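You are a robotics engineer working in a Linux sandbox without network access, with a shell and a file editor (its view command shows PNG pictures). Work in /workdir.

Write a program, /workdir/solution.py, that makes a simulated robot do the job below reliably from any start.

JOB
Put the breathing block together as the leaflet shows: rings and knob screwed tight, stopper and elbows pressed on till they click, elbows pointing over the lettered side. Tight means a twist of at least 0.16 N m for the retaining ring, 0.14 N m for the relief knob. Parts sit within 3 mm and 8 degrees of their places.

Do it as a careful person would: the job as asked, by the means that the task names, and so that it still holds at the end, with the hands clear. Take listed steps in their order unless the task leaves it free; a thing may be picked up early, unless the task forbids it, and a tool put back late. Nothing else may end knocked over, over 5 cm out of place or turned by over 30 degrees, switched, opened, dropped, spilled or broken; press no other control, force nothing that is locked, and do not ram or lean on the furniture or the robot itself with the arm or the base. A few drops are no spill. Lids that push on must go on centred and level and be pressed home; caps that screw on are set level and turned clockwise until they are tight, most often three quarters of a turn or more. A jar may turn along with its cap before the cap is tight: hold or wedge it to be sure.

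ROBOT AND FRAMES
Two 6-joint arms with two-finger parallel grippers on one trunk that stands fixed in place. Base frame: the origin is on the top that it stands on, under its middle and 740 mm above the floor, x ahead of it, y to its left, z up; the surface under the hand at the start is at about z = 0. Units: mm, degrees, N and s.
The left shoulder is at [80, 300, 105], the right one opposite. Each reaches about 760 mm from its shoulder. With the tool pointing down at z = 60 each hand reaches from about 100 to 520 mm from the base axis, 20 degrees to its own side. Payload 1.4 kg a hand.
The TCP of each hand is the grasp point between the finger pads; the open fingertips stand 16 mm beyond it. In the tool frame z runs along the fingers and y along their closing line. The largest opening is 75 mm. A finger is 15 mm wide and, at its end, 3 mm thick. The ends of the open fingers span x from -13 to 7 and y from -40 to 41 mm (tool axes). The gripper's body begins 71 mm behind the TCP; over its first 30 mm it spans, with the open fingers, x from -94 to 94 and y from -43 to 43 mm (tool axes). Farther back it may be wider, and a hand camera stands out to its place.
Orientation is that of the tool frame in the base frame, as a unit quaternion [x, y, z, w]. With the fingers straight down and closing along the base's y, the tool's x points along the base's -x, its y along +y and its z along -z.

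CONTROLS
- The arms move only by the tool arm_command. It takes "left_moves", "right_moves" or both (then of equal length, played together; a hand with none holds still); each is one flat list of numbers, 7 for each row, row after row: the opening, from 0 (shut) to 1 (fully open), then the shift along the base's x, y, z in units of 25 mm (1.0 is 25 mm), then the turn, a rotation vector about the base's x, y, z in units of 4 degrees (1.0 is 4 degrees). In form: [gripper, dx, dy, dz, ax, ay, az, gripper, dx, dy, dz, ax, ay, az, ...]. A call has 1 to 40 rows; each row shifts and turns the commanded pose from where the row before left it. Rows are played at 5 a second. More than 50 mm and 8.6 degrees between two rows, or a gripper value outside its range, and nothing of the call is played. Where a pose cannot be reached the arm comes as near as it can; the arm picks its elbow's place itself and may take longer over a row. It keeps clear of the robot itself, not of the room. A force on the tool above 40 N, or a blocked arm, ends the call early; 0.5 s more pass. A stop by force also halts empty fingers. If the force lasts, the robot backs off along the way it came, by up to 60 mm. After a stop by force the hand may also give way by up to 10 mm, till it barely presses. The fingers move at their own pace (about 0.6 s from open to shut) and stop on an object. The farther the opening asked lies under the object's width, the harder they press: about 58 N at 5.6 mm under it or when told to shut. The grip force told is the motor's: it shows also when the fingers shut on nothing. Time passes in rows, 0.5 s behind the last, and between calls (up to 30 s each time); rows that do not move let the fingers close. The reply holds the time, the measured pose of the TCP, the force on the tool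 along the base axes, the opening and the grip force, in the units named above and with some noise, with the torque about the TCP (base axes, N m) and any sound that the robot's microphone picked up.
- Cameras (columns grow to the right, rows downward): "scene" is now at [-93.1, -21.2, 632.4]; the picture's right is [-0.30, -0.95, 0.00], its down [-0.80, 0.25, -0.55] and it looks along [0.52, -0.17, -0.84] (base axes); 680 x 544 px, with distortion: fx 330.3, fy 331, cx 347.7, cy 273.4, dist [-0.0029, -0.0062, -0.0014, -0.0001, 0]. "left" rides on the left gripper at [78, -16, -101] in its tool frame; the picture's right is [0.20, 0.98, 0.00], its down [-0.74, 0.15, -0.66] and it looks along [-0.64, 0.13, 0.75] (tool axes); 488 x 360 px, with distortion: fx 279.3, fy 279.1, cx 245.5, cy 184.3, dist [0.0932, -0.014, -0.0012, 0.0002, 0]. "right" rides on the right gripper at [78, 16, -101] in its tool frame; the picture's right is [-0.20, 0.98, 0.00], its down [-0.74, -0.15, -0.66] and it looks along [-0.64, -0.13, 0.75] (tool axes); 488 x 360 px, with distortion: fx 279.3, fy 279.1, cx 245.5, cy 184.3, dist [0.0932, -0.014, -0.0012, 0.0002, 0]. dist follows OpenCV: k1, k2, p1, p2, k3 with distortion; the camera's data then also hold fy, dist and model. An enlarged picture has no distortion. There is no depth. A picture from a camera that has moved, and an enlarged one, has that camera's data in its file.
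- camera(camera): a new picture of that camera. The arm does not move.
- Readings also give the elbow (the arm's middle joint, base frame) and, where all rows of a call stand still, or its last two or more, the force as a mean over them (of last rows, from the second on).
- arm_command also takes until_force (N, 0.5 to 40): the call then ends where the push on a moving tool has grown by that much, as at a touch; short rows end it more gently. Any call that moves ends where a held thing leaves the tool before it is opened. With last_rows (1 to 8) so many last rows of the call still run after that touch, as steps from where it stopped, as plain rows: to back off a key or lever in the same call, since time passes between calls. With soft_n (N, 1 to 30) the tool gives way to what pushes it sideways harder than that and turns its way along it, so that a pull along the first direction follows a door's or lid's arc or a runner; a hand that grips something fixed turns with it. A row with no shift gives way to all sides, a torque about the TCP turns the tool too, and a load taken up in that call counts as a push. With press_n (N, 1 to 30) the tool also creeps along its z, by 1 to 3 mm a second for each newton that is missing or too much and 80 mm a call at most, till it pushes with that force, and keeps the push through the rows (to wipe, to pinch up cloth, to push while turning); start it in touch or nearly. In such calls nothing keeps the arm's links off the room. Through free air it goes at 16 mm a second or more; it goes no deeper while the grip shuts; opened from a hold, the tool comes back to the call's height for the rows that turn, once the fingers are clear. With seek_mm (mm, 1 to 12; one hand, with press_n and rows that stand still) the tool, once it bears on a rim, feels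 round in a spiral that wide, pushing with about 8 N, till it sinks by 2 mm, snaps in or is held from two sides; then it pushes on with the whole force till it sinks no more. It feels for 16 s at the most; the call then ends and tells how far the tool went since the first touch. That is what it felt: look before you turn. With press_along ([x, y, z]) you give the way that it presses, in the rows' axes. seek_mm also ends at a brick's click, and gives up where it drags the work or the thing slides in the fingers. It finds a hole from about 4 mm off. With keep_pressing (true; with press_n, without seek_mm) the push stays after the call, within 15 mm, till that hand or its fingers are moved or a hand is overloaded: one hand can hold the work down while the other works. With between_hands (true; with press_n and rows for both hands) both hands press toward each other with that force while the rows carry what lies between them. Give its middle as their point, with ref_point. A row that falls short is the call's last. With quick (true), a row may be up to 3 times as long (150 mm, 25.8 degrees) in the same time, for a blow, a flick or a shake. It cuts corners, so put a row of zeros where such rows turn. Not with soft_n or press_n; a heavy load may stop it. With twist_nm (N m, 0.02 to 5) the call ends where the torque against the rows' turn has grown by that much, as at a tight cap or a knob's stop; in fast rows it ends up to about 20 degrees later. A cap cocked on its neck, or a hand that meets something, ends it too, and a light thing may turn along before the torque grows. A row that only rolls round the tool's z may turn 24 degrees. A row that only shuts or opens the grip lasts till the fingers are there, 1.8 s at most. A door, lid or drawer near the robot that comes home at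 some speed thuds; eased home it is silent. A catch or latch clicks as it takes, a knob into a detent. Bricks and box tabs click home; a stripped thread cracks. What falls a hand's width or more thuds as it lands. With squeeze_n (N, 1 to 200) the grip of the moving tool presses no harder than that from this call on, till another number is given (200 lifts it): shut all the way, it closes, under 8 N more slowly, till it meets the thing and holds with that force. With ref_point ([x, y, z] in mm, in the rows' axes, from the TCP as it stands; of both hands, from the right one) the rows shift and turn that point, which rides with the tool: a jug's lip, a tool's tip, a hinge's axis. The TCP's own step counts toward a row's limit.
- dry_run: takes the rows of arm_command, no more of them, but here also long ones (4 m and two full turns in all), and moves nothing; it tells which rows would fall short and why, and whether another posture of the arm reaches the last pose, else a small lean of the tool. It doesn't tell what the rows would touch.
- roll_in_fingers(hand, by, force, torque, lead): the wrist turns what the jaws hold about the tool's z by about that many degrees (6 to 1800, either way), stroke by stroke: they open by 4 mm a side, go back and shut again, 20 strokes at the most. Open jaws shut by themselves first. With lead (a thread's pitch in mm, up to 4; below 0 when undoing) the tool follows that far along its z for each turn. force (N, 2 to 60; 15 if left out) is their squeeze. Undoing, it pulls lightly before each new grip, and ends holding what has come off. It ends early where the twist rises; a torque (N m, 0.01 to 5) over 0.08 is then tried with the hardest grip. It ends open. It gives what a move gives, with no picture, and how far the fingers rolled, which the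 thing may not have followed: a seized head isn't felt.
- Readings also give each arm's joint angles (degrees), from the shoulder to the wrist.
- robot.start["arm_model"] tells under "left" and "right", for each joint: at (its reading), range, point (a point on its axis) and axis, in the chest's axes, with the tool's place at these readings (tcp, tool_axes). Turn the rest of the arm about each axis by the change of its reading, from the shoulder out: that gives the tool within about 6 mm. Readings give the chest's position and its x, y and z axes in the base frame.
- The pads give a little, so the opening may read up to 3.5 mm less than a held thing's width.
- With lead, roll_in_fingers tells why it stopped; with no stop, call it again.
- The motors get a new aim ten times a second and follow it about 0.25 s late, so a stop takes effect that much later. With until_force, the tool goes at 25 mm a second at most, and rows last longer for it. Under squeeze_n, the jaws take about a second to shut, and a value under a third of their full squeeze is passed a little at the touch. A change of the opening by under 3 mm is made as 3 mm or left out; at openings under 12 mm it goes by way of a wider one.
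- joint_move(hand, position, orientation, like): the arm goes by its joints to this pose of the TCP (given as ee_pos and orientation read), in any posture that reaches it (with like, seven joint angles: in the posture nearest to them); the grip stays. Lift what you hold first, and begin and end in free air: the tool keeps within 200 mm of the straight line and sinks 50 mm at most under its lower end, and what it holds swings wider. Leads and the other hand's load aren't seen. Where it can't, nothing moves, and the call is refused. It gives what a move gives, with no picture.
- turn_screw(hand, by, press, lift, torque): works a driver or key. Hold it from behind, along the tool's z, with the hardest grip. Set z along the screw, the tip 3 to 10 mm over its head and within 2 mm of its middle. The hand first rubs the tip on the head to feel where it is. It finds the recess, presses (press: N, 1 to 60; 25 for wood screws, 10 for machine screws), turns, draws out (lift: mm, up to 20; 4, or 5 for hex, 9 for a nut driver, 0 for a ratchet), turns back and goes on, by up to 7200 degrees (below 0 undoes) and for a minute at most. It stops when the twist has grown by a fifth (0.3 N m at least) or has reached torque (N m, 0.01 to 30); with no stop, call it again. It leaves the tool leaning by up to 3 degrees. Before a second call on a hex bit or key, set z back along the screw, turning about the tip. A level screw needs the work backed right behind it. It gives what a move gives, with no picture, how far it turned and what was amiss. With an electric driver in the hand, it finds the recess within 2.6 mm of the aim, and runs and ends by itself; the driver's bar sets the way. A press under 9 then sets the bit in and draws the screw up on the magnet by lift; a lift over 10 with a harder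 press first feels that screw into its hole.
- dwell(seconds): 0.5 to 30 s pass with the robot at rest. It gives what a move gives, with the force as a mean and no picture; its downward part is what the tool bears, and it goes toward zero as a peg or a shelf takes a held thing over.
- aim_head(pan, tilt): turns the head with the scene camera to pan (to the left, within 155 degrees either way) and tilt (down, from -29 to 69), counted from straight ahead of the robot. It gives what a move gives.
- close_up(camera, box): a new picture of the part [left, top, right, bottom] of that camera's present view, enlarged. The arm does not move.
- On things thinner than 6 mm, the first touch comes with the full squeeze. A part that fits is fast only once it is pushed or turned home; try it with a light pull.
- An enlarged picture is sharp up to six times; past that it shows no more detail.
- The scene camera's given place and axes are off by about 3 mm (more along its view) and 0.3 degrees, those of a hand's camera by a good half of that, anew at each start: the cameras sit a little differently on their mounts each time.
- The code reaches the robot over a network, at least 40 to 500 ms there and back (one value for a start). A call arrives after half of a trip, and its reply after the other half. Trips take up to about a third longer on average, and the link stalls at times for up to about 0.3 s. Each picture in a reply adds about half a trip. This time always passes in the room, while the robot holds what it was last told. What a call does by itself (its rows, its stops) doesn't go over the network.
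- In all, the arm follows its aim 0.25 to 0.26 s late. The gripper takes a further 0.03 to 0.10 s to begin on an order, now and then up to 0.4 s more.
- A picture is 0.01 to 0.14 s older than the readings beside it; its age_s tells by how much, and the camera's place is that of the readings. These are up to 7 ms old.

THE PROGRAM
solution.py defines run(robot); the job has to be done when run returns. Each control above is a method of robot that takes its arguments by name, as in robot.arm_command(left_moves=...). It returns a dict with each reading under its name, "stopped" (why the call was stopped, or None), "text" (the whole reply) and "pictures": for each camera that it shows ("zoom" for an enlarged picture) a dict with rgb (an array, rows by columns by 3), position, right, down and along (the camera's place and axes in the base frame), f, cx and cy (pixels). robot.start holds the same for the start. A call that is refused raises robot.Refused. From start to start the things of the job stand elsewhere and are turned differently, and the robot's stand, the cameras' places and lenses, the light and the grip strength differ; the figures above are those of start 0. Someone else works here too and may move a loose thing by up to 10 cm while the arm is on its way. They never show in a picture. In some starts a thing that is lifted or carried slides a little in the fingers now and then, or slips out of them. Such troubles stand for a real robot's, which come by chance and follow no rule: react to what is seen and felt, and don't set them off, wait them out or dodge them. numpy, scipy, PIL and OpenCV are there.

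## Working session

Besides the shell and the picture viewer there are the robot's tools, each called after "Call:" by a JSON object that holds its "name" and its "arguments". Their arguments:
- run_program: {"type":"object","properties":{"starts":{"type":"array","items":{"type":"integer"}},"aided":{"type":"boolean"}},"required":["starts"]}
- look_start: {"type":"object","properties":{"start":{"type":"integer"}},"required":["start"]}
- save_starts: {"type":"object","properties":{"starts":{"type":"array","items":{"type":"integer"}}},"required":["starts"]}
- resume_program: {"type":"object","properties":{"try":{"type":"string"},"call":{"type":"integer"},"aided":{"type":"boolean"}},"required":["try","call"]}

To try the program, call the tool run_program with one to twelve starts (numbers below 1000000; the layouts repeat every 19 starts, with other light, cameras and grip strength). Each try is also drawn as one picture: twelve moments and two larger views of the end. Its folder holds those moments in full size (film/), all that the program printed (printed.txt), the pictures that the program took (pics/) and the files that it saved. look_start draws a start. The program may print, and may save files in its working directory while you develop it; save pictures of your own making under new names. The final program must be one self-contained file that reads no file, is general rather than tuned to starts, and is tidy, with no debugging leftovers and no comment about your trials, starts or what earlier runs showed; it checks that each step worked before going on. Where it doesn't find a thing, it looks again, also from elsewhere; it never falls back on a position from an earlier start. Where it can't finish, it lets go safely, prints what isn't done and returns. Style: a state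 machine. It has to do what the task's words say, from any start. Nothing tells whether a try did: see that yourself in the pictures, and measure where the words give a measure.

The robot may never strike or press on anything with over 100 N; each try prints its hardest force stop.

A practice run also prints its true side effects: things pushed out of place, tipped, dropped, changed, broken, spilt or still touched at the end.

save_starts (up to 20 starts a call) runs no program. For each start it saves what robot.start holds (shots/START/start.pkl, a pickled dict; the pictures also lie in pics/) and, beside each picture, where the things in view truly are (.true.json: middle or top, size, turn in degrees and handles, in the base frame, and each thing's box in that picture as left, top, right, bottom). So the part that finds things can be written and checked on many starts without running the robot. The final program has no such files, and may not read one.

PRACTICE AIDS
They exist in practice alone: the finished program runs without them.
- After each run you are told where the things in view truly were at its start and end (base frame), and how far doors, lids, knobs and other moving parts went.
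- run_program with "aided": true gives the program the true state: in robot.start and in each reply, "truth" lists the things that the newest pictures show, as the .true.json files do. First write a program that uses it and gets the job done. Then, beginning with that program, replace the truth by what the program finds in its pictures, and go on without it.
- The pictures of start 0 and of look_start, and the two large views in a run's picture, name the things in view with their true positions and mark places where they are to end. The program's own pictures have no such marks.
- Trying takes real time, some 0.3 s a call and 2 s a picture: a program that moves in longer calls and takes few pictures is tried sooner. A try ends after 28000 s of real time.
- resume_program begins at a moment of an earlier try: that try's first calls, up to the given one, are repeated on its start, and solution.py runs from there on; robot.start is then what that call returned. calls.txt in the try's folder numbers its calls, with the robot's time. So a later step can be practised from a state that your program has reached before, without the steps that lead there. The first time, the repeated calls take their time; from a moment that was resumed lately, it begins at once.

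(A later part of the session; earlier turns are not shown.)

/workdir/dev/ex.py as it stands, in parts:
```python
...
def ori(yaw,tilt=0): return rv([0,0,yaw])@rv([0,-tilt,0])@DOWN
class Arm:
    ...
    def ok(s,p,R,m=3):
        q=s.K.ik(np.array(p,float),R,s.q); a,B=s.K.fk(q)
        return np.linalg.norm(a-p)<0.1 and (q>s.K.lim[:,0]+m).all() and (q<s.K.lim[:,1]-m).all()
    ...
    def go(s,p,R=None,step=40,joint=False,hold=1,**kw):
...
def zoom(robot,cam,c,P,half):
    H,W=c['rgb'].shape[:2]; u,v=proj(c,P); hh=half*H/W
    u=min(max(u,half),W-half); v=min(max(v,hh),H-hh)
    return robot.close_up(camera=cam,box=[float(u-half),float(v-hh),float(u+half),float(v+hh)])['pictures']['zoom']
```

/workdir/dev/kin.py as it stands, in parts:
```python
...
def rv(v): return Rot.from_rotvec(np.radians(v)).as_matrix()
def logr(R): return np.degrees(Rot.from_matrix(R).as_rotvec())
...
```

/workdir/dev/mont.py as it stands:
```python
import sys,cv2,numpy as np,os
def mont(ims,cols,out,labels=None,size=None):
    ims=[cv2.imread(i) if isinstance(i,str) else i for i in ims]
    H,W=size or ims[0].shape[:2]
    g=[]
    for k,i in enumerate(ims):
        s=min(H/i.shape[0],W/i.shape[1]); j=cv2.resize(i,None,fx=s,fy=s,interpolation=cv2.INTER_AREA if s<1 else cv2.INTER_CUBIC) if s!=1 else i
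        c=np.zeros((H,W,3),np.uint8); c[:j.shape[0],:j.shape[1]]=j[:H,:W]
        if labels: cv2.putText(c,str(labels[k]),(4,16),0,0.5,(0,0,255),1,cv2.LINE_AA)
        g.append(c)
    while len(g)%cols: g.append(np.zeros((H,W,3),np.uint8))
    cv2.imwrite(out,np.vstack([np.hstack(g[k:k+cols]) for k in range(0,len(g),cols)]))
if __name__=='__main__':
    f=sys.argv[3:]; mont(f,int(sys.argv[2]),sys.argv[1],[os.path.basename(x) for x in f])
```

View /workdir/tmp/m.png

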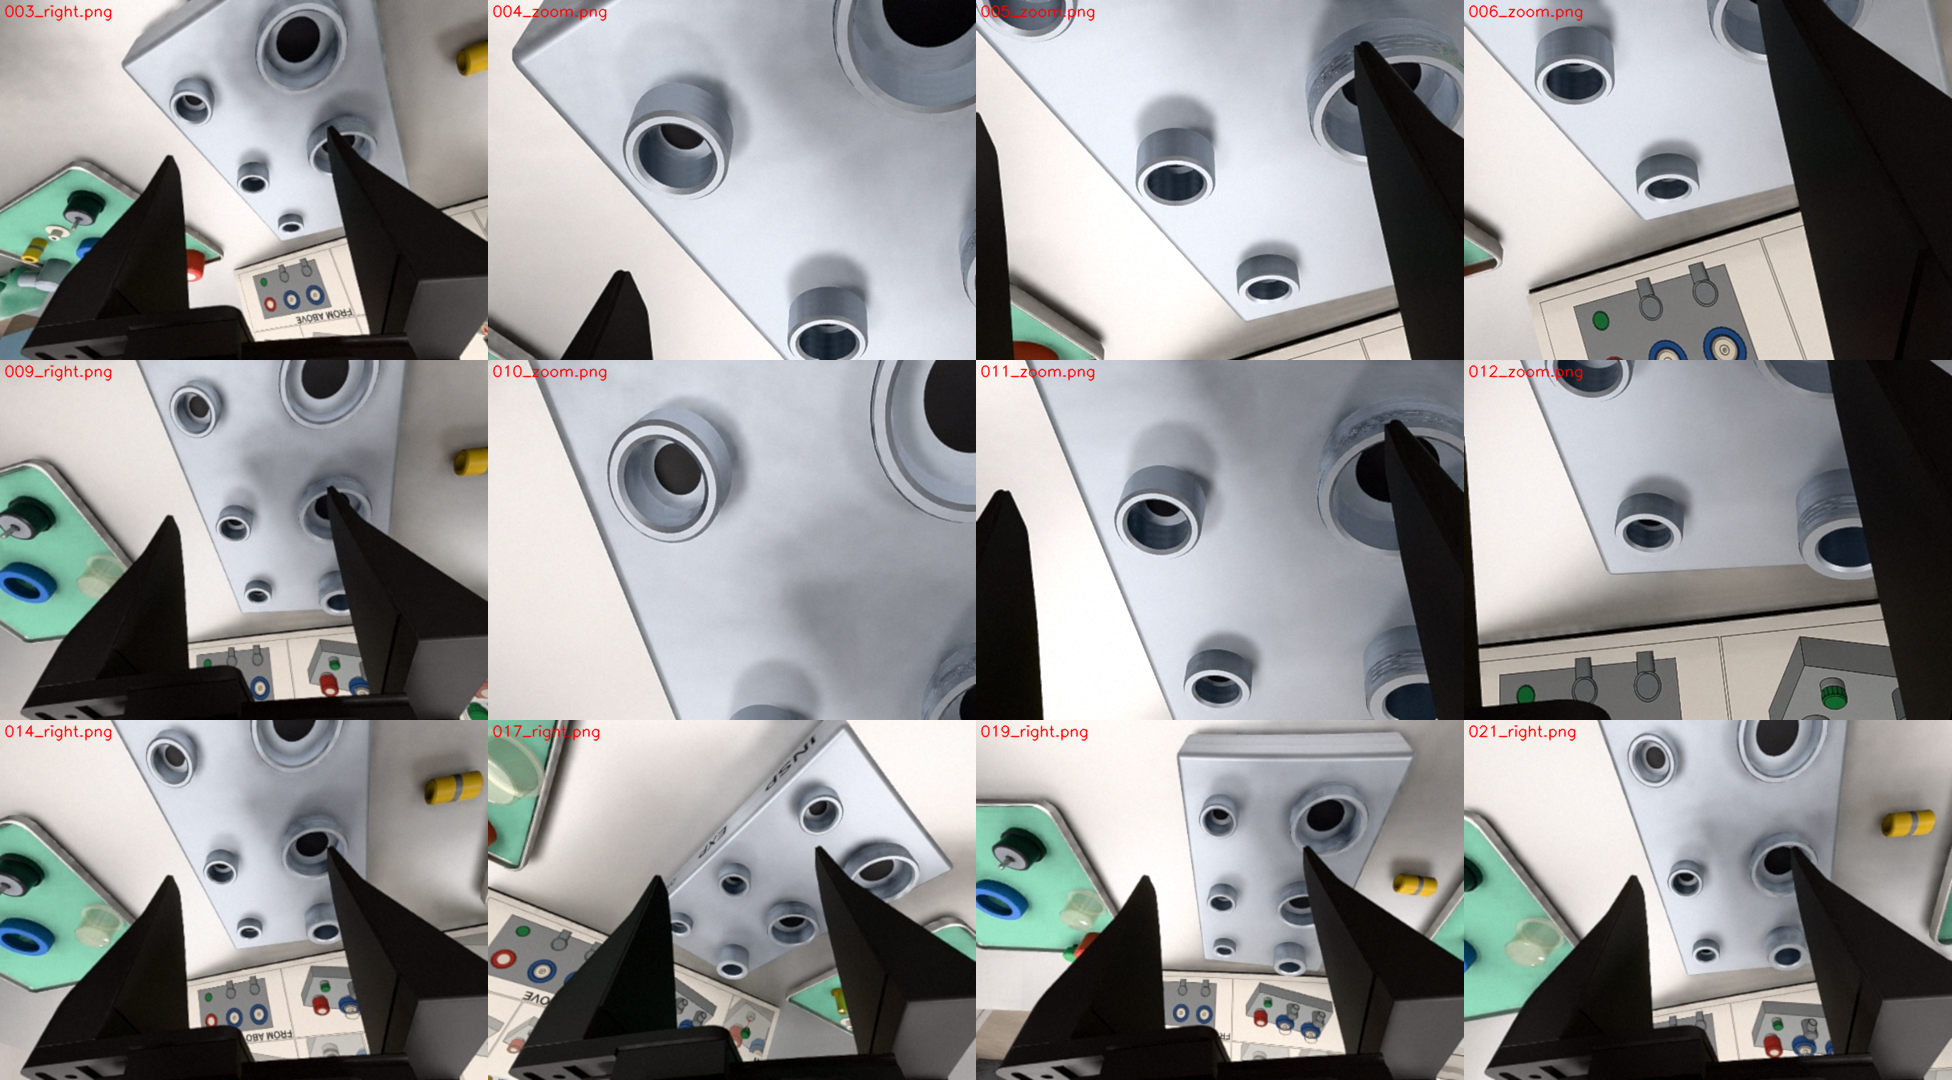

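```bash
cd /workdir; python3 - <<'EOF'
import json,glob,collections
S=collections.defaultdict(set)
for f in glob.glob('shots/*/pics/*.true.json'):
    for t in json.load(open(f))['things']:
        S[t['name']].add((tuple(t['size']),t['tilt'],tuple(t['foot_top_z']), tuple(k for k in t if k not in ('name','centre','size','yaw','tilt','foot_top_z','box'))))
for k,v in S.items(): print(k,v)
for s in range(19):
    seen={}
    for c in ('scene','left','right'):
        for t in json.load(open(f'shots/{s}/pics/000_{c}.true.json'))['things']:
            if t['name'] in('leaflet','instrument tray','tray') or 'tray' in t['name'] or 'leaf' in t['name'] or 'stopper' in t['name']: seen[t['name'],tuple(t['centre'])]=t['yaw'],t['tilt']
    print(s,seen)
EOF
cat > solution.py <<'EOF'
import sys; sys.path.insert(0,'/workdir/dev')
from ex import *
def run(robot):
    T=robot.start['truth']; sc=robot.start['pictures']['scene']
    log={'start':robot.start,'views':[],'scene':[]}
    T=T+[dict(name='stopper',centre=[455,-402,20])]
    done=set()
    arms={h:Arm(robot,h) for h in ('left','right')}
    for t in T[1:]:
        if t['name'] in done or t['name']=='tray': continue
        done.add(t['name']); B=np.array(t['centre'],float)
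        h='left' if B[1]>0 else 'right'; A=arms[h]; base=A.K.P[0]
        az=np.degrees(np.arctan2(B[1]-base[1],B[0]-base[0]))
        for tilt,dist in ((0,75),(22,95)):
            R=ori(az,tilt); al=R@np.array([-.45,0,.89])
            p=B-al*dist
            if not A.ok(p,R): print('no',t['name'],tilt); continue
            r=A.go(p,R,joint=True,hold=1)
            c=robot.camera(camera=h)['pictures'][h]
            z=zoom(robot,h,c,B,70)
            log['views'].append((t,h,r,c,z))
    pickle.dump(log,open('log.pkl','wb'))
EOF
```

```text
breathing block {((240.0, 140.0, 62.0), 0, (0.0, 62.0), ())}
valve seat {((37.0, 37.0, 41.0), 0, (8.0, 49.0), ())}
valve disc {((27.0, 27.0, 12.0), 0, (8.0, 20.0), ())}
valve dome {((45.0, 45.0, 37.0), 0, (8.0, 45.0), ())}
flow sensor {((18.0, 18.0, 28.0), 90, (-3.0, 20.0), ()), ((18.0, 18.0, 28.0), 0, (0.0, 28.0), ()), ((18.0, 18.0, 28.0), 0, (8.0, 36.0), ())}
relief poppet {((21.0, 21.0, 32.0), 0, (0.0, 32.0), ()), ((21.0, 21.0, 32.0), 0, (8.0, 40.0), ()), ((21.0, 21.0, 32.0), 99, (-9.0, 25.0), ())}
relief spring {((20.0, 20.0, 30.0), 0, (8.0, 38.0), ())}
retaining ring {((56.0, 56.0, 16.0), 0, (8.0, 24.0), ())}
hose elbow {((34.0, 56.0, 38.0), 0, (8.0, 46.0), ())}
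relief knob {((44.0, 44.0, 32.0), 0, (8.0, 40.0), ())}
port stopper {((26.0, 26.0, 21.0), 0, (0.0, 21.0), ()), ((26.0, 26.0, 21.0), 0, (8.0, 29.0), ())}
block valve tray {((260.0, 240.0, 14.0), 0, (0.0, 14.0), ())}
block fittings tray {((260.0, 240.0, 14.0), 0, (0.0, 14.0), ())}
breathing block leaflet {((420.0, 193.0, 265.0), 0, (0.0, 265.0), ())}
0 {}
1 {}
2 {('port stopper', (455.0, -402.0, 19.0)): (-84.0, 0), ('block valve tray', (341.0, 209.0, 7.0)): (-86.0, 0)}
3 {}
4 {}
5 {}
6 {('port stopper', (379.0, -360.0, 19.0)): (159.0, 0), ('block valve tray', (372.0, 161.0, 7.0)): (-108.0, 0)}
7 {}
8 {}
9 {('port stopper', (242.0, -183.0, 11.0)): (74.0, 0)}
10 {}
11 {('block valve tray', (394.0, 281.0, 7.0)): (-100.0, 0)}
12 {('port stopper', (344.0, -349.0, 19.0)): (-94.0, 0)}
13 {}
14 {}
15 {}
16 {('breathing block leaflet', (529.0, -255.0, 133.0)): (-102.0, 0), ('block valve tray', (338.0, 87.0, 7.0)): (-109.0, 0)}
17 {('port stopper', (395.0, -236.0, 19.0)): (-97.0, 0), ('block valve tray', (417.0, 358.0, 7.0)): (-102.0, 0)}
18 {('port stopper', (437.0, -432.0, 19.0)): (-90.0, 0), ('block fittings tray', (377.0, -431.0, 7.0)): (-85.0, 0)}
```

Call:
{"name": "run_program", "arguments": {"starts": [2], "aided": true}}

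```text
start 2: the program ran to its end; ended at 51 s after 72 calls; force stops 0; side effects: none; picture: runs/006_start2/film.png
truly, at the start (base frame, mm): breathing block middle [352.0, -95.0, 31.0], turned 139.0 degrees; valve seat middle [285.0, 139.0, 29.0], turned 172.0 degrees; valve disc middle [420.0, 327.0, 14.0], turned -82.0 degrees; valve dome middle [403.0, 105.0, 27.0], turned -50.0 degrees; flow sensor middle [294.0, 194.0, 22.0], turned -33.0 degrees; valve seat middle [291.0, -328.0, 29.0], turned -84.0 degrees; valve dome middle [357.0, -312.0, 27.0], turned 95.0 degrees; relief poppet middle [435.0, 268.0, 24.0], turned -108.0 degrees; relief spring middle [347.0, 95.0, 23.0], turned -65.0 degrees; retaining ring middle [358.0, 205.0, 16.0], turned 39.0 degrees; hose elbow middle [313.0, 307.0, 27.0], turned -7.0 degrees; retaining ring middle [377.0, -405.0, 16.0], turned -84.0 degrees; hose elbow middle [458.0, -477.0, 27.0], turned 175.0 degrees; relief knob middle [445.0, -346.0, 24.0], turned 155.0 degrees; port stopper middle [455.0, -402.0, 19.0], turned -84.0 degrees; block valve tray middle [341.0, 209.0, 7.0], turned -86.0 degrees
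truly, at the end (base frame, mm): breathing block middle [352.0, -95.0, 31.0], turned 139.0 degrees; valve seat middle [285.0, 139.0, 29.0], turned 172.0 degrees; valve disc middle [420.0, 327.0, 14.0], turned -82.0 degrees; valve dome middle [403.0, 105.0, 27.0], turned -50.0 degrees; flow sensor middle [294.0, 194.0, 22.0], turned -33.0 degrees; valve seat middle [291.0, -328.0, 29.0], turned -84.0 degrees; valve disc middle [314.0, -461.0, 14.0], turned -144.0 degrees; valve dome middle [357.0, -312.0, 27.0], turned 95.0 degrees; flow sensor middle [313.0, -513.0, 22.0], turned 107.0 degrees; relief poppet middle [435.0, 268.0, 24.0], turned -108.0 degrees; relief spring middle [347.0, 95.0, 23.0], turned -65.0 degrees; retaining ring middle [358.0, 205.0, 16.0], turned 39.0 degrees; hose elbow middle [313.0, 307.0, 27.0], turned -7.0 degrees; retaining ring middle [377.0, -405.0, 16.0], turned -84.0 degrees; hose elbow middle [458.0, -477.0, 27.0], turned 175.0 degrees; relief knob middle [445.0, -346.0, 24.0], turned 155.0 degrees
```

```bash
cd /workdir; python3 dev/mont.py tmp/m.png 4 $(ls runs/006*/pics/*zoom.png | head -12);  python3 dev/mont.py tmp/m2.png 4 $(ls runs/006*/pics/*zoom.png | tail -n +13)
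```

```text
(no output)
```

View /workdir/tmp/m.png

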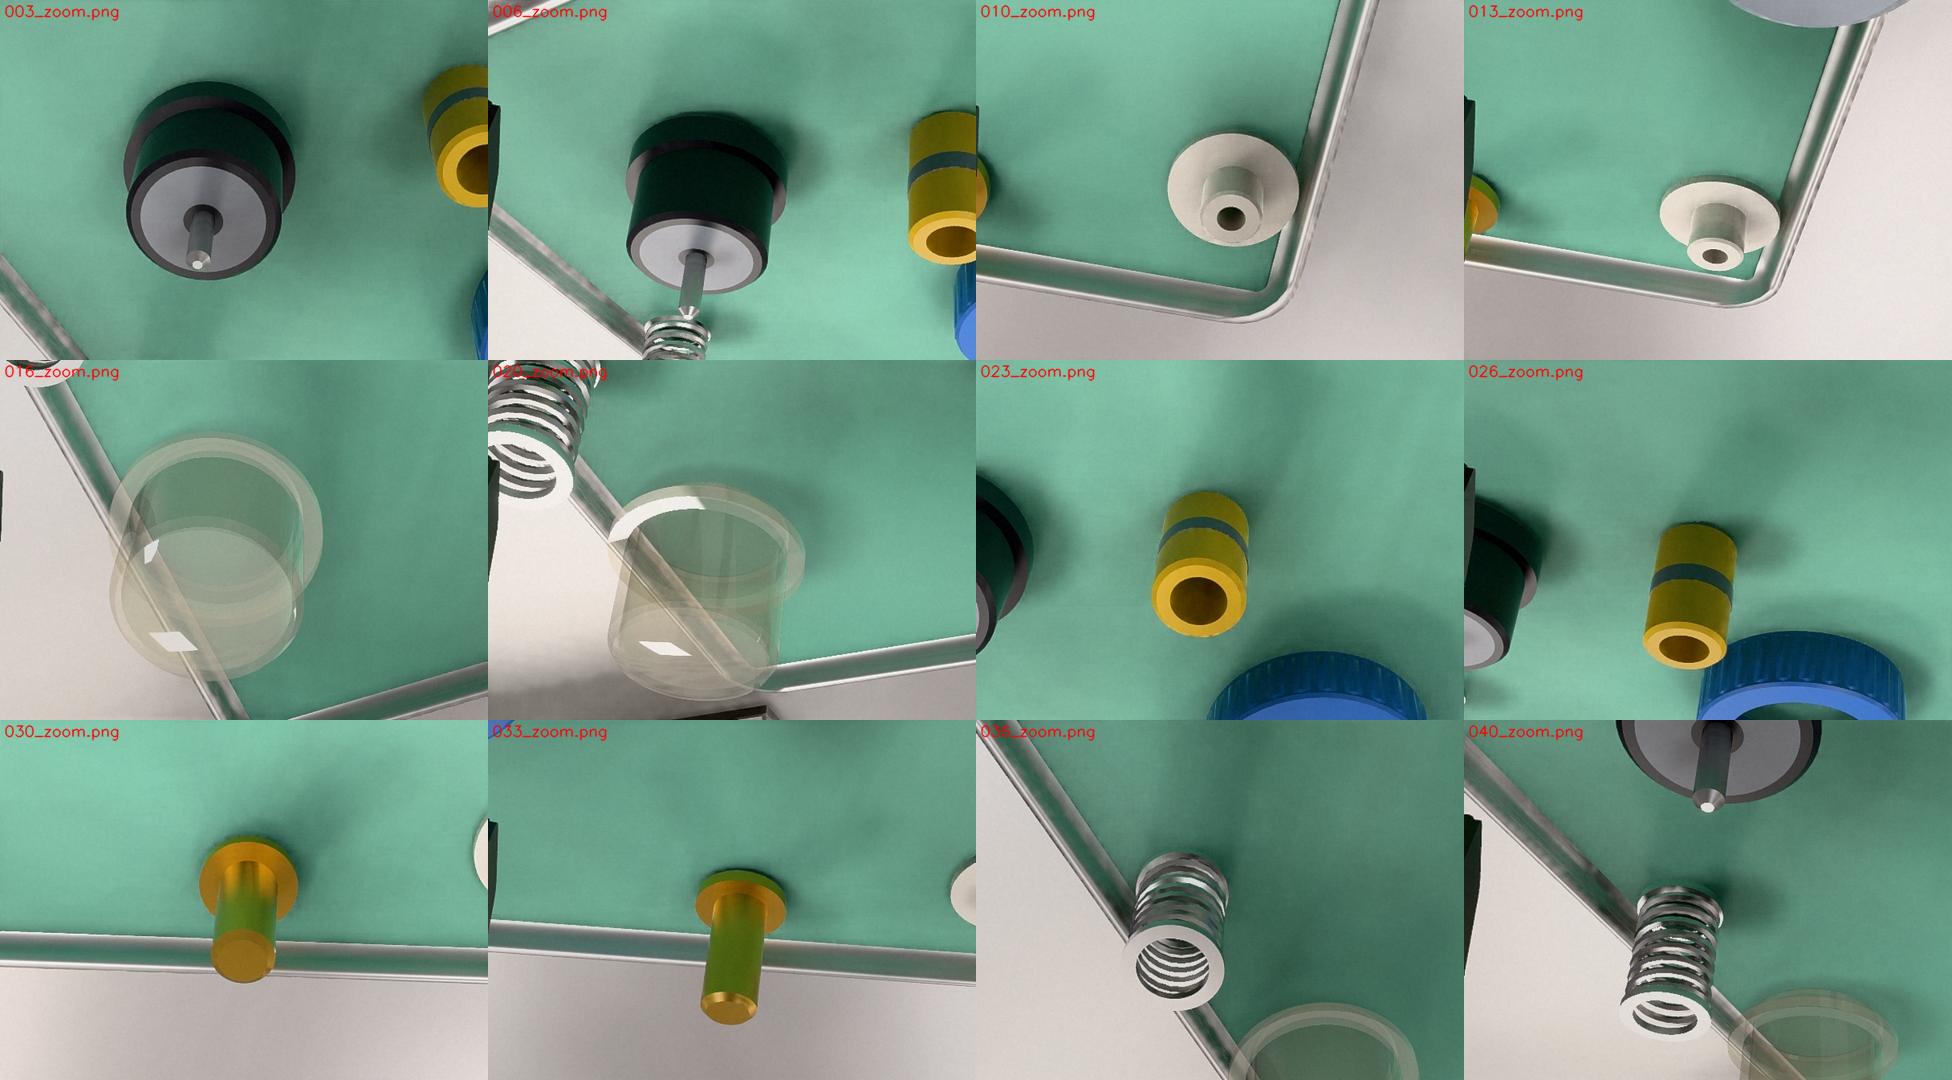

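View /workdir/tmp/m2.png

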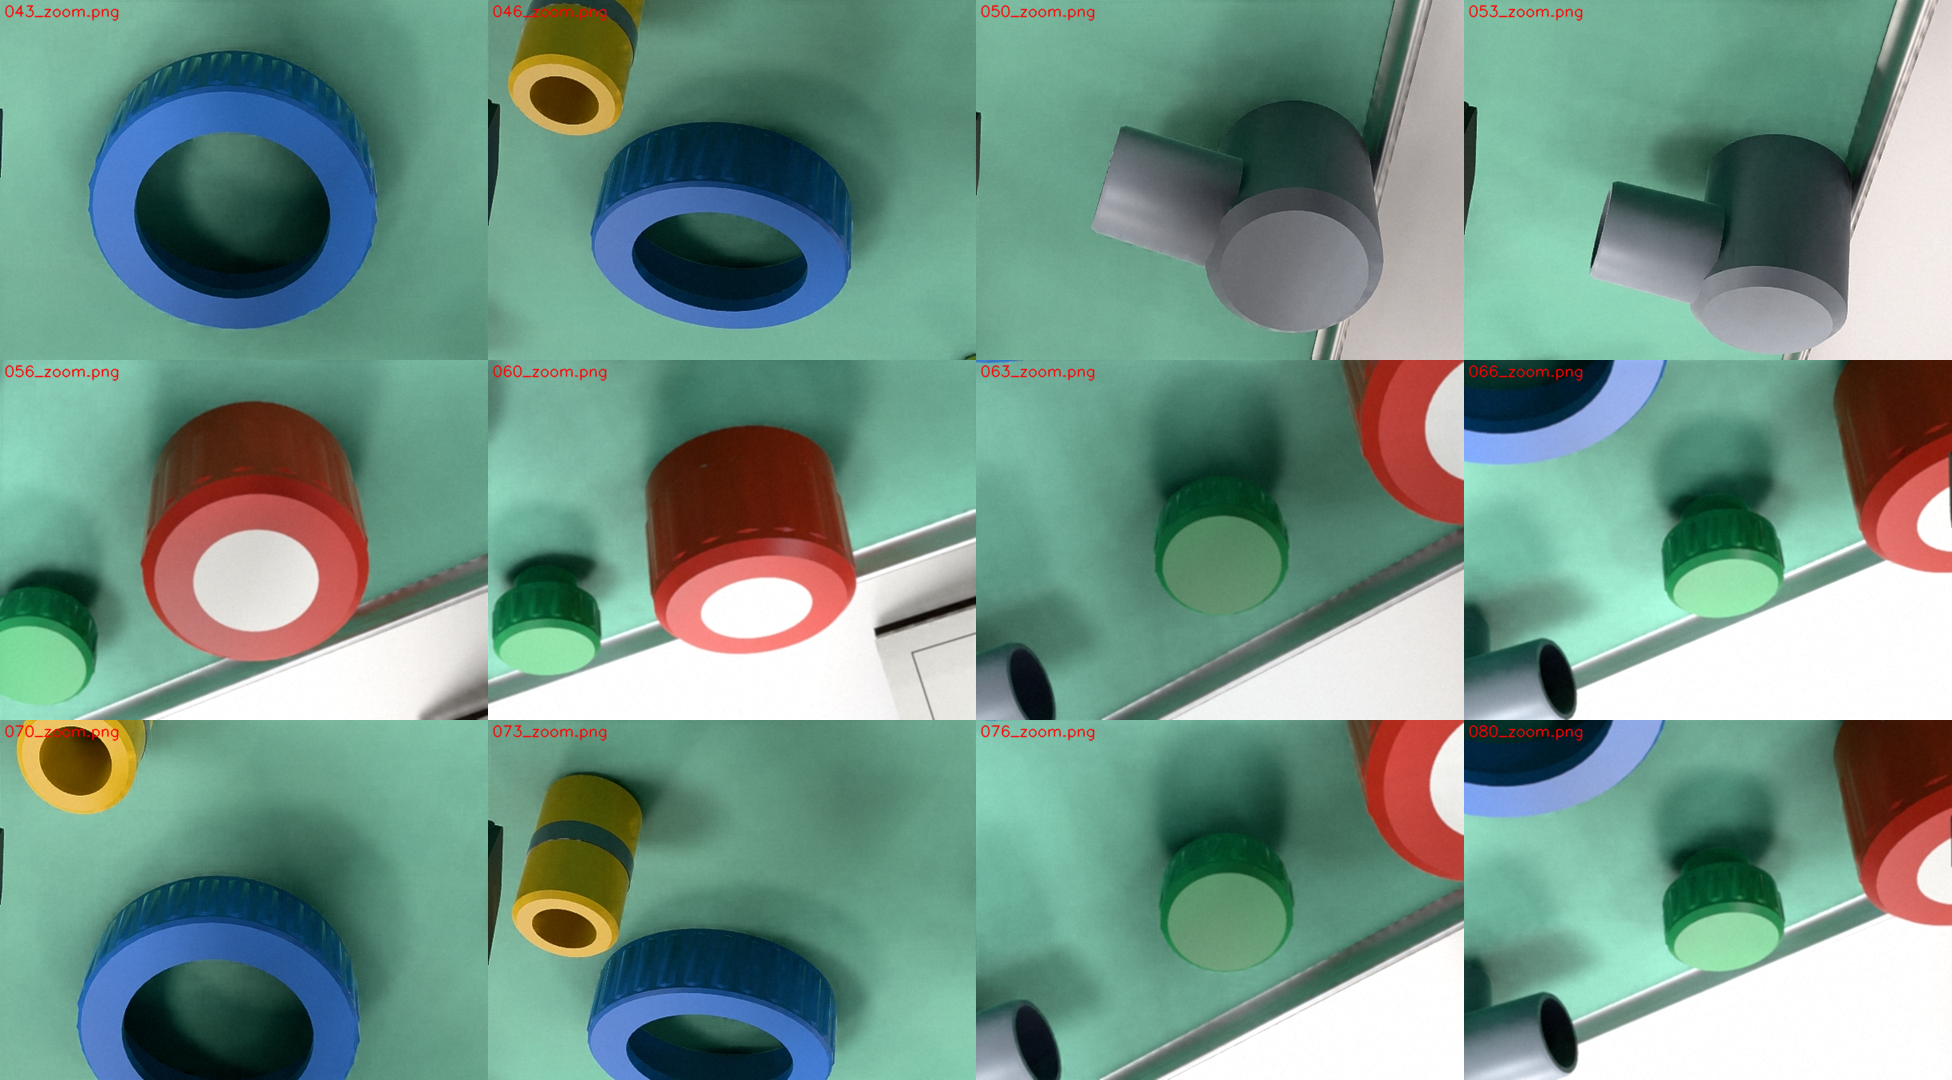

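```bash
cd /workdir; cat > tmp/rect.py <<'EOF'
import sys; sys.path.insert(0,'dev')
from ex import *
import cv2,json
def load(f):
    c=json.load(open(f[:-4]+'.json')); c={k:(np.array(v) if isinstance(v,list) else v) for k,v in c.items()}; c['rgb']=cv2.imread(f)[:,:,::-1].copy(); return c
c=load('runs/002_start0/pics/006_zoom.png')
def unp(c,u,v,z):
    d=c['along']+c['right']*(u-c['cx'])/c['f']+c['down']*(v-c['cy'])/c['f']
    return c['position']+d*(z-c['position'][2])/d[2]
def loc(P): return rv([0,0,180])@(P-[303,-230,0])
for z in (36,38,40,42):
    print(z,[loc(unp(c,u,v,z))[:2] for u,v in ((101,60),(263,478),(572,390),(366,0))])
for n,(u,v),w in (('V1',(320,47),98),('V2',(385,175),107),('R',(460,314),86),('S1',(176,81),57),('S2',(233,217),62),('O',(297,376),63)):
    for z in (54,56,58,62):
        P=unp(c,u,v,z); print(n,z,loc(P)[:2],round(w*((P-c['position'])@c['along'])/c['f'],1),end=' | ')
    print()
EOF
python3 tmp/rect.py; python3 - <<'EOF'
import cv2
a=cv2.imread('/workdir/runs/005_start4/pics/010_zoom.png'); b=cv2.imread('/workdir/runs/005_start5/pics/004_zoom.png'); c=cv2.imread('/workdir/runs/005_start5/pics/052_left.png'); d=cv2.imread('/workdir/runs/005_start4/pics/052_zoom.png')
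import numpy as np
cv2.imwrite('/workdir/tmp/m.png',cv2.resize(np.vstack([np.hstack([a,b]),np.hstack([c,d])]),None,fx=1.6,fy=1.6,interpolation=cv2.INTER_CUBIC))
EOF
```

```text
36 [array([-123.96,  -71.64]), array([113.41, -73.11]), array([113.46,  65.15]), array([-122.29,   65.19])]
38 [array([-122.22,  -72.1 ]), array([114.36, -73.57]), array([114.41,  64.23]), array([-120.55,   64.27])]
40 [array([-120.48,  -72.56]), array([115.31, -74.02]), array([115.36,  63.31]), array([-118.81,   63.35])]
42 [array([-118.73,  -73.02]), array([116.26, -74.48]), array([116.3 ,  62.39]), array([-117.07,   62.43])]
V1 54 [-84.94  25.05] 46.2 | V1 56 [-83.28  24.24] 46.1 | V1 58 [-81.61  23.43] 45.9 | V1 62 [-78.29  21.82] 45.6 | 
V2 54 [-4.61 25.65] 47.7 | V2 56 [-3.22 24.84] 47.6 | V2 58 [-1.84 24.03] 47.4 | V2 62 [ 0.93 22.41] 47.1 | 
R 54 [73.89 28.01] 36.2 | R 56 [75.   27.19] 36.1 | R 58 [76.12 26.37] 36.0 | R 62 [78.35 24.73] 35.7 | 
S1 54 [-85.31 -46.24] 26.5 | S1 56 [-83.65 -46.8 ] 26.4 | S1 58 [-81.98 -47.36] 26.3 | S1 62 [-78.66 -48.49] 26.1 | 
S2 54 [ -3.02 -46.63] 27.2 | S2 56 [ -1.64 -47.19] 27.1 | S2 58 [ -0.26 -47.75] 27.0 | S2 62 [  2.5  -48.87] 26.8 | 
O 54 [ 81.8  -48.07] 25.9 | O 56 [ 82.89 -48.62] 25.8 | O 58 [ 83.97 -49.18] 25.7 | O 62 [ 86.15 -50.29] 25.6 | 
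```

View /workdir/tmp/m.png

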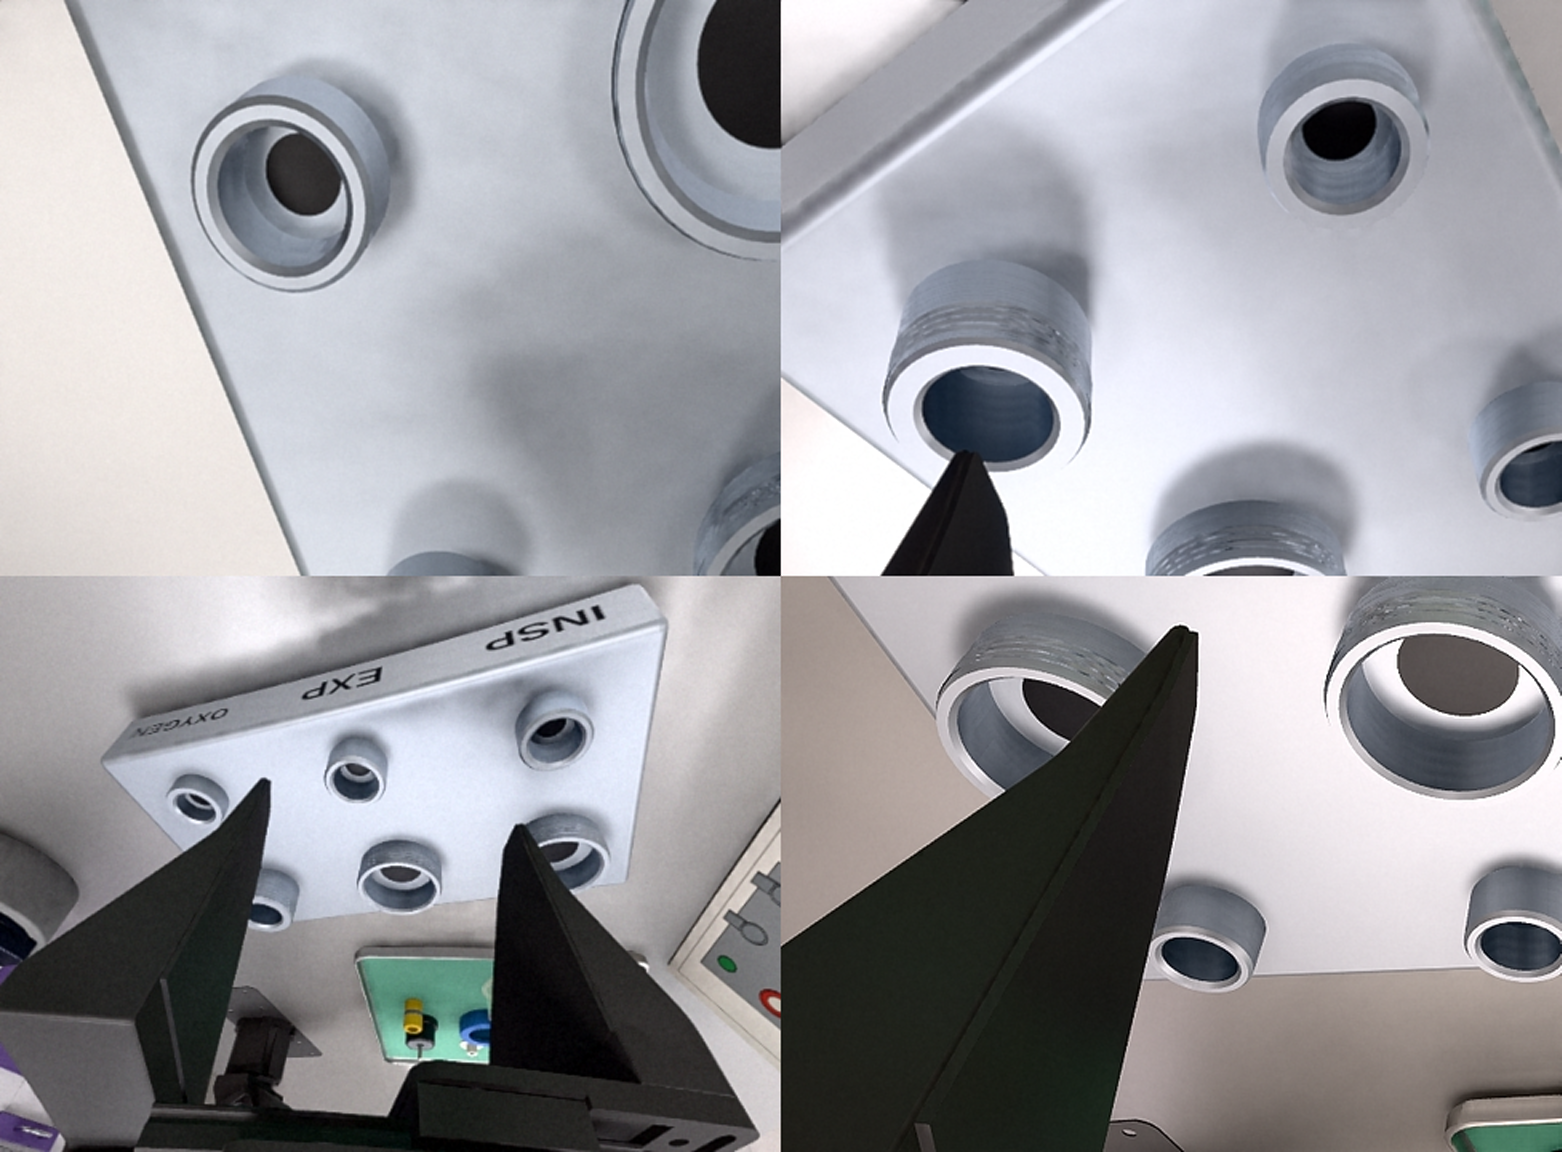

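```bash
cd /workdir; cat > dev/vis.py <<'EOF'
import numpy as np, cv2, json
from kin import rv, logr
def frame(R=None,p=(0,0,0)):
    T=np.eye(4); T[:3,3]=p
    if R is not None: T[:3,:3]=R
    return T
def inv(T): return frame(T[:3,:3].T,-T[:3,:3].T@T[:3,3])
def app(T,P): return np.asarray(P,float)@T[:3,:3].T+T[:3,3]
def load(f):
    c=json.load(open(f[:-4]+'.json')); c={k:(np.array(v) if isinstance(v,list) else v) for k,v in c.items()}; c['rgb']=cv2.imread(f)[:,:,::-1].copy(); return c
class View:
    def __init__(s,pic,blur=0.8):
        s.rgb=pic['rgb']; s.h,s.w=s.rgb.shape[:2]
        U,_,V=np.linalg.svd(np.array([pic['right'],pic['down'],pic['along']]).T)
        s.T=frame(U@V,pic['position'])
        s.f=np.array([pic['f'],pic.get('fy',pic['f'])]); s.c=np.array([pic['cx'],pic['cy']])
        s.dist=np.array(pic.get('dist',np.zeros(5)),float)
        im=cv2.GaussianBlur(s.rgb.astype(np.float32),(0,0),blur)
        s.gx=cv2.Scharr(im,-1,1,0)/32; s.gy=cv2.Scharr(im,-1,0,1)/32; s.im=im
    def pix(s,X):
        z=np.maximum(X[...,2],1e-3); x=np.clip(X[...,0]/z,-1.5,1.5); y=np.clip(X[...,1]/z,-1.5,1.5)
        k1,k2,p1,p2,k3=s.dist; r=x*x+y*y; k=1+r*(k1+r*(k2+r*k3))
        return np.stack([x*k+2*p1*x*y+p2*(r+2*x*x),y*k+p1*(r+2*y*y)+2*p2*x*y],-1)*s.f+s.c
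    def candidates(s,uv,n,reach,K=5):
        d=np.arange(-reach-1,reach+1.01,0.5,dtype=np.float32)
        mx=(uv[:,0,None]+n[:,0,None]*d).astype(np.float32); my=(uv[:,1,None]+n[:,1,None]*d).astype(np.float32)
        gx=cv2.remap(s.gx,mx,my,cv2.INTER_CUBIC); gy=cv2.remap(s.gy,mx,my,cv2.INTER_CUBIC)
        nx=n[:,0,None,None].astype(np.float32); ny=n[:,1,None,None].astype(np.float32)
        gn=np.sqrt(((gx*nx+gy*ny)**2).mean(-1)); gt=np.sqrt(((gy*nx-gx*ny)**2).mean(-1))
        a,b,c=gn[:,:-2],gn[:,1:-1],gn[:,2:]
        g=np.maximum(b-1.5*gt[:,1:-1]-0.5,0)
        w=np.where((b>a)&(b>=c),g/(g+3),0)
        pos=d[1:-1]+0.25*(a-c)/np.minimum(a-2*b+c,-1e-6)
        o=np.argsort(-w,1)[:,:K]
        return np.take_along_axis(pos,o,1),np.take_along_axis(w,o,1)
def blocked(prof,P,C):
    """rays from points P to C, both in the solid's frame"""
    D=C-P; L=np.linalg.norm(D,axis=1)[:,None]
    r0,z0=prof[:-1,0],prof[:-1,1]; dr=np.diff(prof[:,0]); dz=np.diff(prof[:,1]); dz=np.where(np.abs(dz)<1e-3,1e-3,dz); k=dr/dz
    u=r0+k*(P[:,2,None]-z0); v=k*D[:,2,None]
    a=(D[:,:2]**2).sum(1)[:,None]-v*v; b=(P[:,:2]*D[:,:2]).sum(1)[:,None]-u*v; c=(P[:,:2]**2).sum(1)[:,None]-u*u
    q=b*b-a*c; ok=q>0; q=np.sqrt(np.where(ok,q,0)); hit=np.zeros(len(P),bool)
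    for t in ((-b+q)/a,(-b-q)/a):
        f=(P[:,2,None]+t*D[:,2,None]-z0)/dz
        hit|=(ok&(t*L>0.35)&(t<1)&(f>=0)&(f<=1)).any(1)
    return hit
def outline(prof,C,n,sil=True):
    """edge points and tangents of a solid of revolution; prof rows: r,z,marked. n: points a mm or fixed list"""
    P=[];Tn=[];ID=[]
    for i,(r,z,m) in enumerate(prof):
        if m>0 and r>0:
            a=np.linspace(0,2*np.pi,n[i] if hasattr(n,'__len__') else max(8,int(2*np.pi*r*n)),endpoint=False)+i
            P.append(np.c_[r*np.cos(a),r*np.sin(a),z+0*a]); Tn.append(np.c_[-np.sin(a),np.cos(a),0*a]); ID.append(np.full(len(a),i))
    rho=np.hypot(C[0],C[1]); phi=np.arctan2(C[1],C[0])
    for i in range(len(prof)-1):
        (r0,z0,_),(r1,z1,_)=prof[i],prof[i+1]
        if z1-z0<3 or not sil: continue
        k=(r1-r0)/(z1-z0); c=(r0+k*(C[2]-z0))/rho
        if abs(c)>=1: continue
        m=6 if hasattr(n,'__len__') else max(2,int((z1-z0)*n)); f=(np.arange(m)+.5)/m
        for a in (phi+np.arccos(c),phi-np.arccos(c)):
            r=r0+(r1-r0)*f
            P.append(np.c_[r*np.cos(a),r*np.sin(a),z0+(z1-z0)*f]); Tn.append(np.tile([k*np.cos(a),k*np.sin(a),1],(m,1))); ID.append(np.full(m,100+i))
    return np.vstack(P),np.vstack(Tn),np.concatenate(ID)
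def normals(view,X,Tn):
    uv=view.pix(X); t=view.pix(X+0.05*Tn)-uv; t/=np.linalg.norm(t,axis=1)[:,None]+1e-12
    return uv,np.c_[t[:,1],-t[:,0]]
def draw(view,uv,col=(0,0,255),im=None,k=2):
    if im is None: im=cv2.resize(view.rgb[:,:,::-1],None,fx=k,fy=k,interpolation=cv2.INTER_CUBIC)
    for u,v in uv:
        x,y=int(round((u+.5)*k-.5)),int(round((v+.5)*k-.5))
        if 0<=x<im.shape[1] and 0<=y<im.shape[0]: cv2.circle(im,(x,y),1,col,-1)
    return im
EOF
cat > tmp/ba.py <<'EOF'
import sys; sys.path.insert(0,'dev')
from ex import *
from vis import *
from mont import mont
import glob
G=dict(x=80,yv=30,ys=-42,xr=80,yr=30,xo=80,yo=-42,
 Vo=23.5,Vi=19.3,Vh=56,Vd=12,Vc=.8,Vk=1, Ro=18,Ri=11.3,Rh=62,Rd=7,Rc=.8,Rk=1, So=13.2,Si=9.4,Sh=56,Sd=6,Sc=.8,Sk=1, Oo=13,Oi=8.2,Oh=52,Od=6,Oc=.8,Ok=1,top=40,fl=40.3)
def ports(G):
    def pr(n):
        o,i,h,d,c,k=[G[n+x] for x in 'oihdck']
        return np.array([[o,G['top'],1],[o,h-c,1],[o-c,h,1],[i+k,h,1],[i,h-k,1],[i,G['top'],0],[d,G['fl'],1],[0,G['fl'],0]])
    return [((-G['x'],G['yv'],0),pr('V')),((0,G['yv'],0),pr('V')),((G['xr'],G['yr'],0),pr('R')),((-G['x'],G['ys'],0),pr('S')),((0,G['ys'],0),pr('S')),((G['xo'],G['yo'],0),pr('O'))]
def model(G,C,vis=None):
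    P=[];T=[];I=[]
    ps=ports(G)
    for k,(o,pr) in enumerate(ps):
        p,t,i=outline(pr,C-o,[40]*8); P.append(p+o);T.append(t);I.append(i+1000*k)
    P,T,I=np.vstack(P),np.vstack(T),np.concatenate(I)
    if vis is None:
        vis=np.ones(len(P),bool)
        for o,pr in ps: vis&=~blocked(pr,P-o,C-o)
    return P,T,I,vis
def fit(v,M,G,reach,fm):
    # M: block -> camera
    for rch,sig in [(reach,3),(8,2),(4,1),(3,.7)]:
        C=inv(M)[:3,3]; P,T,I,vis=model(G,C)
        X=app(M,P); uv,n=normals(v,X,T@M[:3,:3].T)
        vis&=(uv>3).all(1)&(uv<[v.w-4,v.h-4]).all(1)
        if fm is not None: vis[vis]&=~fm[uv[vis,1].astype(int),uv[vis,0].astype(int)]
        X,uv,n=X[vis],uv[vis],n[vis]; c=X.mean(0)
        d,w=v.candidates(uv,n,rch,K=10 if rch>10 else 4)
        J=np.stack([((v.pix(X+e*.01)-uv)*n).sum(1)/.01 for e in np.eye(3)]+[((v.pix(X+np.cross(e,X-c)*np.radians(.01))-uv)*n).sum(1)/.01 for e in np.eye(3)],1)
        starts=[np.zeros(6)]
        if rch>10:
            g=np.arange(-rch,rch+1,2.)*c[2]/v.f[0]; S=np.array([(a,b,0,0,0,0) for a in g for b in g])
            sc=np.array([(w*np.exp(-(d-(J@x)[:,None])**2/8)).max(1).sum() for x in S]); starts=S[np.argsort(-sc)[:25]]
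        best=None
        for x in starts:
            for s in [sig]*6+[sig*.6]*6+[min(sig*.6,1)]*4:
                e=d-(J@x)[:,None]; k=w*np.exp(-e**2/(2*s*s)); j=k.argmax(1); r=np.arange(len(j)); e,k=e[r,j],k[r,j]
                x=x+np.linalg.solve(J.T@(J*k[:,None])+np.eye(6)*.3,J.T@(k*e))
            if best is None or k.sum()>best[0]: best=(k.sum(),x,e,k,d[r,j])
        x=best[1]; R=rv(x[3:]); M=frame(R,c-R@c+x[:3])@M
    return M,best[0]/len(uv),vis,uv+n*best[4][:,None],n,best[3]
if __name__=='__main__':
    V=[]
    for run in ('runs/005_start4','runs/005_start5'):
        L=pickle.load(open(run+'/log.pkl','rb')); t=L['start']['truth'][0]; B=frame(rv([0,0,t['yaw']]),[*t['centre'][:2],0])
        fm={}
        for h in ('left','right'):
            m=np.median([c['rgb'].max(2) for hh,r,c,q in L['views'] if hh==h],0)<60
            fm[h]=cv2.dilate(m.astype(np.uint8),np.ones((7,7)))>0
        v=View(L['scene'][0]); V.append(dict(run=run,h='scene',v=v,M=inv(v.T)@B,fm=None,B=B))
        for h,r,c,q in L['views']:
            v=View(c); V.append(dict(run=run,h=h,v=v,M=inv(v.T)@B,fm=fm[h],r=r,B=B,q=q))
    ims=[]
    for d in V:
        d['M'],s,vis,uv,n,k=fit(d['v'],d['M'],G,36,d['fm']); d['s']=s
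        E=d['B']@inv(d['M']); print(d['h'],round(s,2),E[:3,3]-d['v'].T[:3,3],logr(E[:3,:3]@d['v'].T[:3,:3].T))
        ims.append(draw(d['v'],d['v'].pix(app(d['M'],model(G,inv(d['M'])[:3,3])[0][vis]))))
    mont([ims[i] for i in (0,1,4,20)],2,'tmp/m.png',size=(720,976))
    pickle.dump(V,open('tmp/V.pkl','wb'))
EOF
time python3 tmp/ba.py
```

```text
scene 0.3 [18.33  1.72 13.74] [-0.6   1.75  0.23]
right 0.03 [-14.09  -4.47   5.6 ] [ 1.78  2.3  -3.85]
right 0.05 [-20.38   1.94 -15.65] [ 0.85 -2.32 -0.63]
right 0.05 [14.11 37.24  5.1 ] [-7.52  3.51 -2.64]
right 0.04 [ 5.3  14.89 21.9 ] [-8.13  4.9   1.38]
right 0.06 [ -1.31  23.73 -65.84] [ 0.73 -8.52 -5.09]
right 0.04 [ 2.81 31.63 -3.68] [-6.65  0.11 -1.61]
right 0.04 [-21.5   -4.17 -16.84] [ 2.46 -0.12  0.57]
right 0.05 [ -6.08  -8.07 -23.08] [ 2.25 -0.93  1.11]
right 0.1 [ 9.71 -0.54  3.31] [-1.96  2.02 -0.61]
right 0.06 [-11.01   9.1  -24.96] [ 0.59  1.18 -3.7 ]
right 0.1 [7.48 0.   9.11] [-2.8   1.53 -0.03]
right 0.04 [-4.09 -3.25 -3.65] [-0.2   2.95  0.8 ]
right 0.13 [ -7.72 -12.39  -0.42] [ 0.68 -4.45 -0.01]
right 0.04 [ -3.94  -3.72 -16.05] [2.99 2.5  0.32]
right 0.32 [ 4.97 -0.33  2.61] [-3.91  4.29 -2.23]
right 0.04 [13.75  6.99 11.22] [ 0.76  3.67 -1.82]
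left 0.33 [-4.1   7.83 -6.66] [-0.72  0.22  2.62]
left 0.32 [-1.38  5.91 -7.57] [-0.59  0.5   2.24]
left 0.34 [12.01  8.74 -1.48] [-0.11  1.35  2.37]
left 0.34 [-0.32  3.18 -8.88] [-0.48  1.21  1.66]
left 0.32 [ 7.85  7.83 -6.4 ] [-0.8   1.3   1.34]
left 0.36 [ 3.05  3.14 -8.17] [-0.35  1.59  1.43]
left 0.28 [11.16 16.21 -0.41] [-2.06  2.14  1.46]
left 0.31 [ 4.95  5.21 -5.84] [-0.56  1.49  1.46]
scene 0.33 [19.72 -8.24 13.97] [0.6  1.84 0.18]
right 0.29 [ 1.62  1.98 -3.27] [ 2.59 -0.77 -2.18]
right 0.26 [ 1.37  2.76 -3.01] [ 2.29 -0.64 -2.26]
right 0.27 [ 3.35 -5.61 -2.11] [ 3.51  1.45 -0.82]
right 0.27 [-0.32  2.28 -3.73] [ 2.63 -0.66 -1.89]
right 0.27 [ 1.99  8.58 -4.69] [-0.37 -0.75 -2.04]
right 0.24 [-0.69 -1.96 -7.92] [ 3.4  -1.08 -1.82]
right 0.28 [ -0.29   0.51 -10.47] [ 3.41 -0.56 -1.89]
right 0.28 [-15.45  -8.82 -11.24] [ 4.91 -2.92 -2.98]
right 0.31 [ -1.47   0.86 -11.92] [ 3.12 -0.58 -1.11]
right 0.31 [-8.02 -4.1  -9.74] [ 3.15 -1.51 -2.55]
right 0.27 [ -1.33  -2.44 -11.07] [ 3.82 -1.16 -1.68]
right 0.28 [ -4.4   -0.23 -13.1 ] [ 3.52 -0.68 -1.61]
right 0.29 [ -1.73  -1.16 -12.46] [ 3.53 -1.13 -1.68]
right 0.31 [ -2.47   0.27 -15.  ] [ 3.24 -0.43 -1.29]
right 0.29 [ 4.64  3.95 -2.47] [ 1.33 -0.02 -2.57]
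right 0.26 [-0.54  0.16 -4.76] [ 3.18 -1.01 -1.93]
left 0.34 [-8.96 -4.26  0.43] [ 0.53 -1.4   2.33]
left 0.35 [-6.59 -4.24 -2.15] [-0.05 -0.92  2.11]
left 0.32 [  2.5  -11.08  -5.06] [ 1.4  -0.35  2.46]
left 0.34 [-7.85 -5.53 -1.92] [ 0.07 -1.    2.11]
left 0.3 [-0.61 -4.38 -1.15] [-0.42 -0.29  1.38]
left 0.31 [ -4.7  -10.23   2.68] [ 1.54 -0.67  1.82]
left 0.28 [ 2.75 -9.32  1.12] [1.15 0.45 1.77]
left 0.29 [-6.5  -5.24 -3.55] [-0.43 -1.21  2.01]
real	0m12.503s
user	0m11.660s
sys	0m1.178s
```

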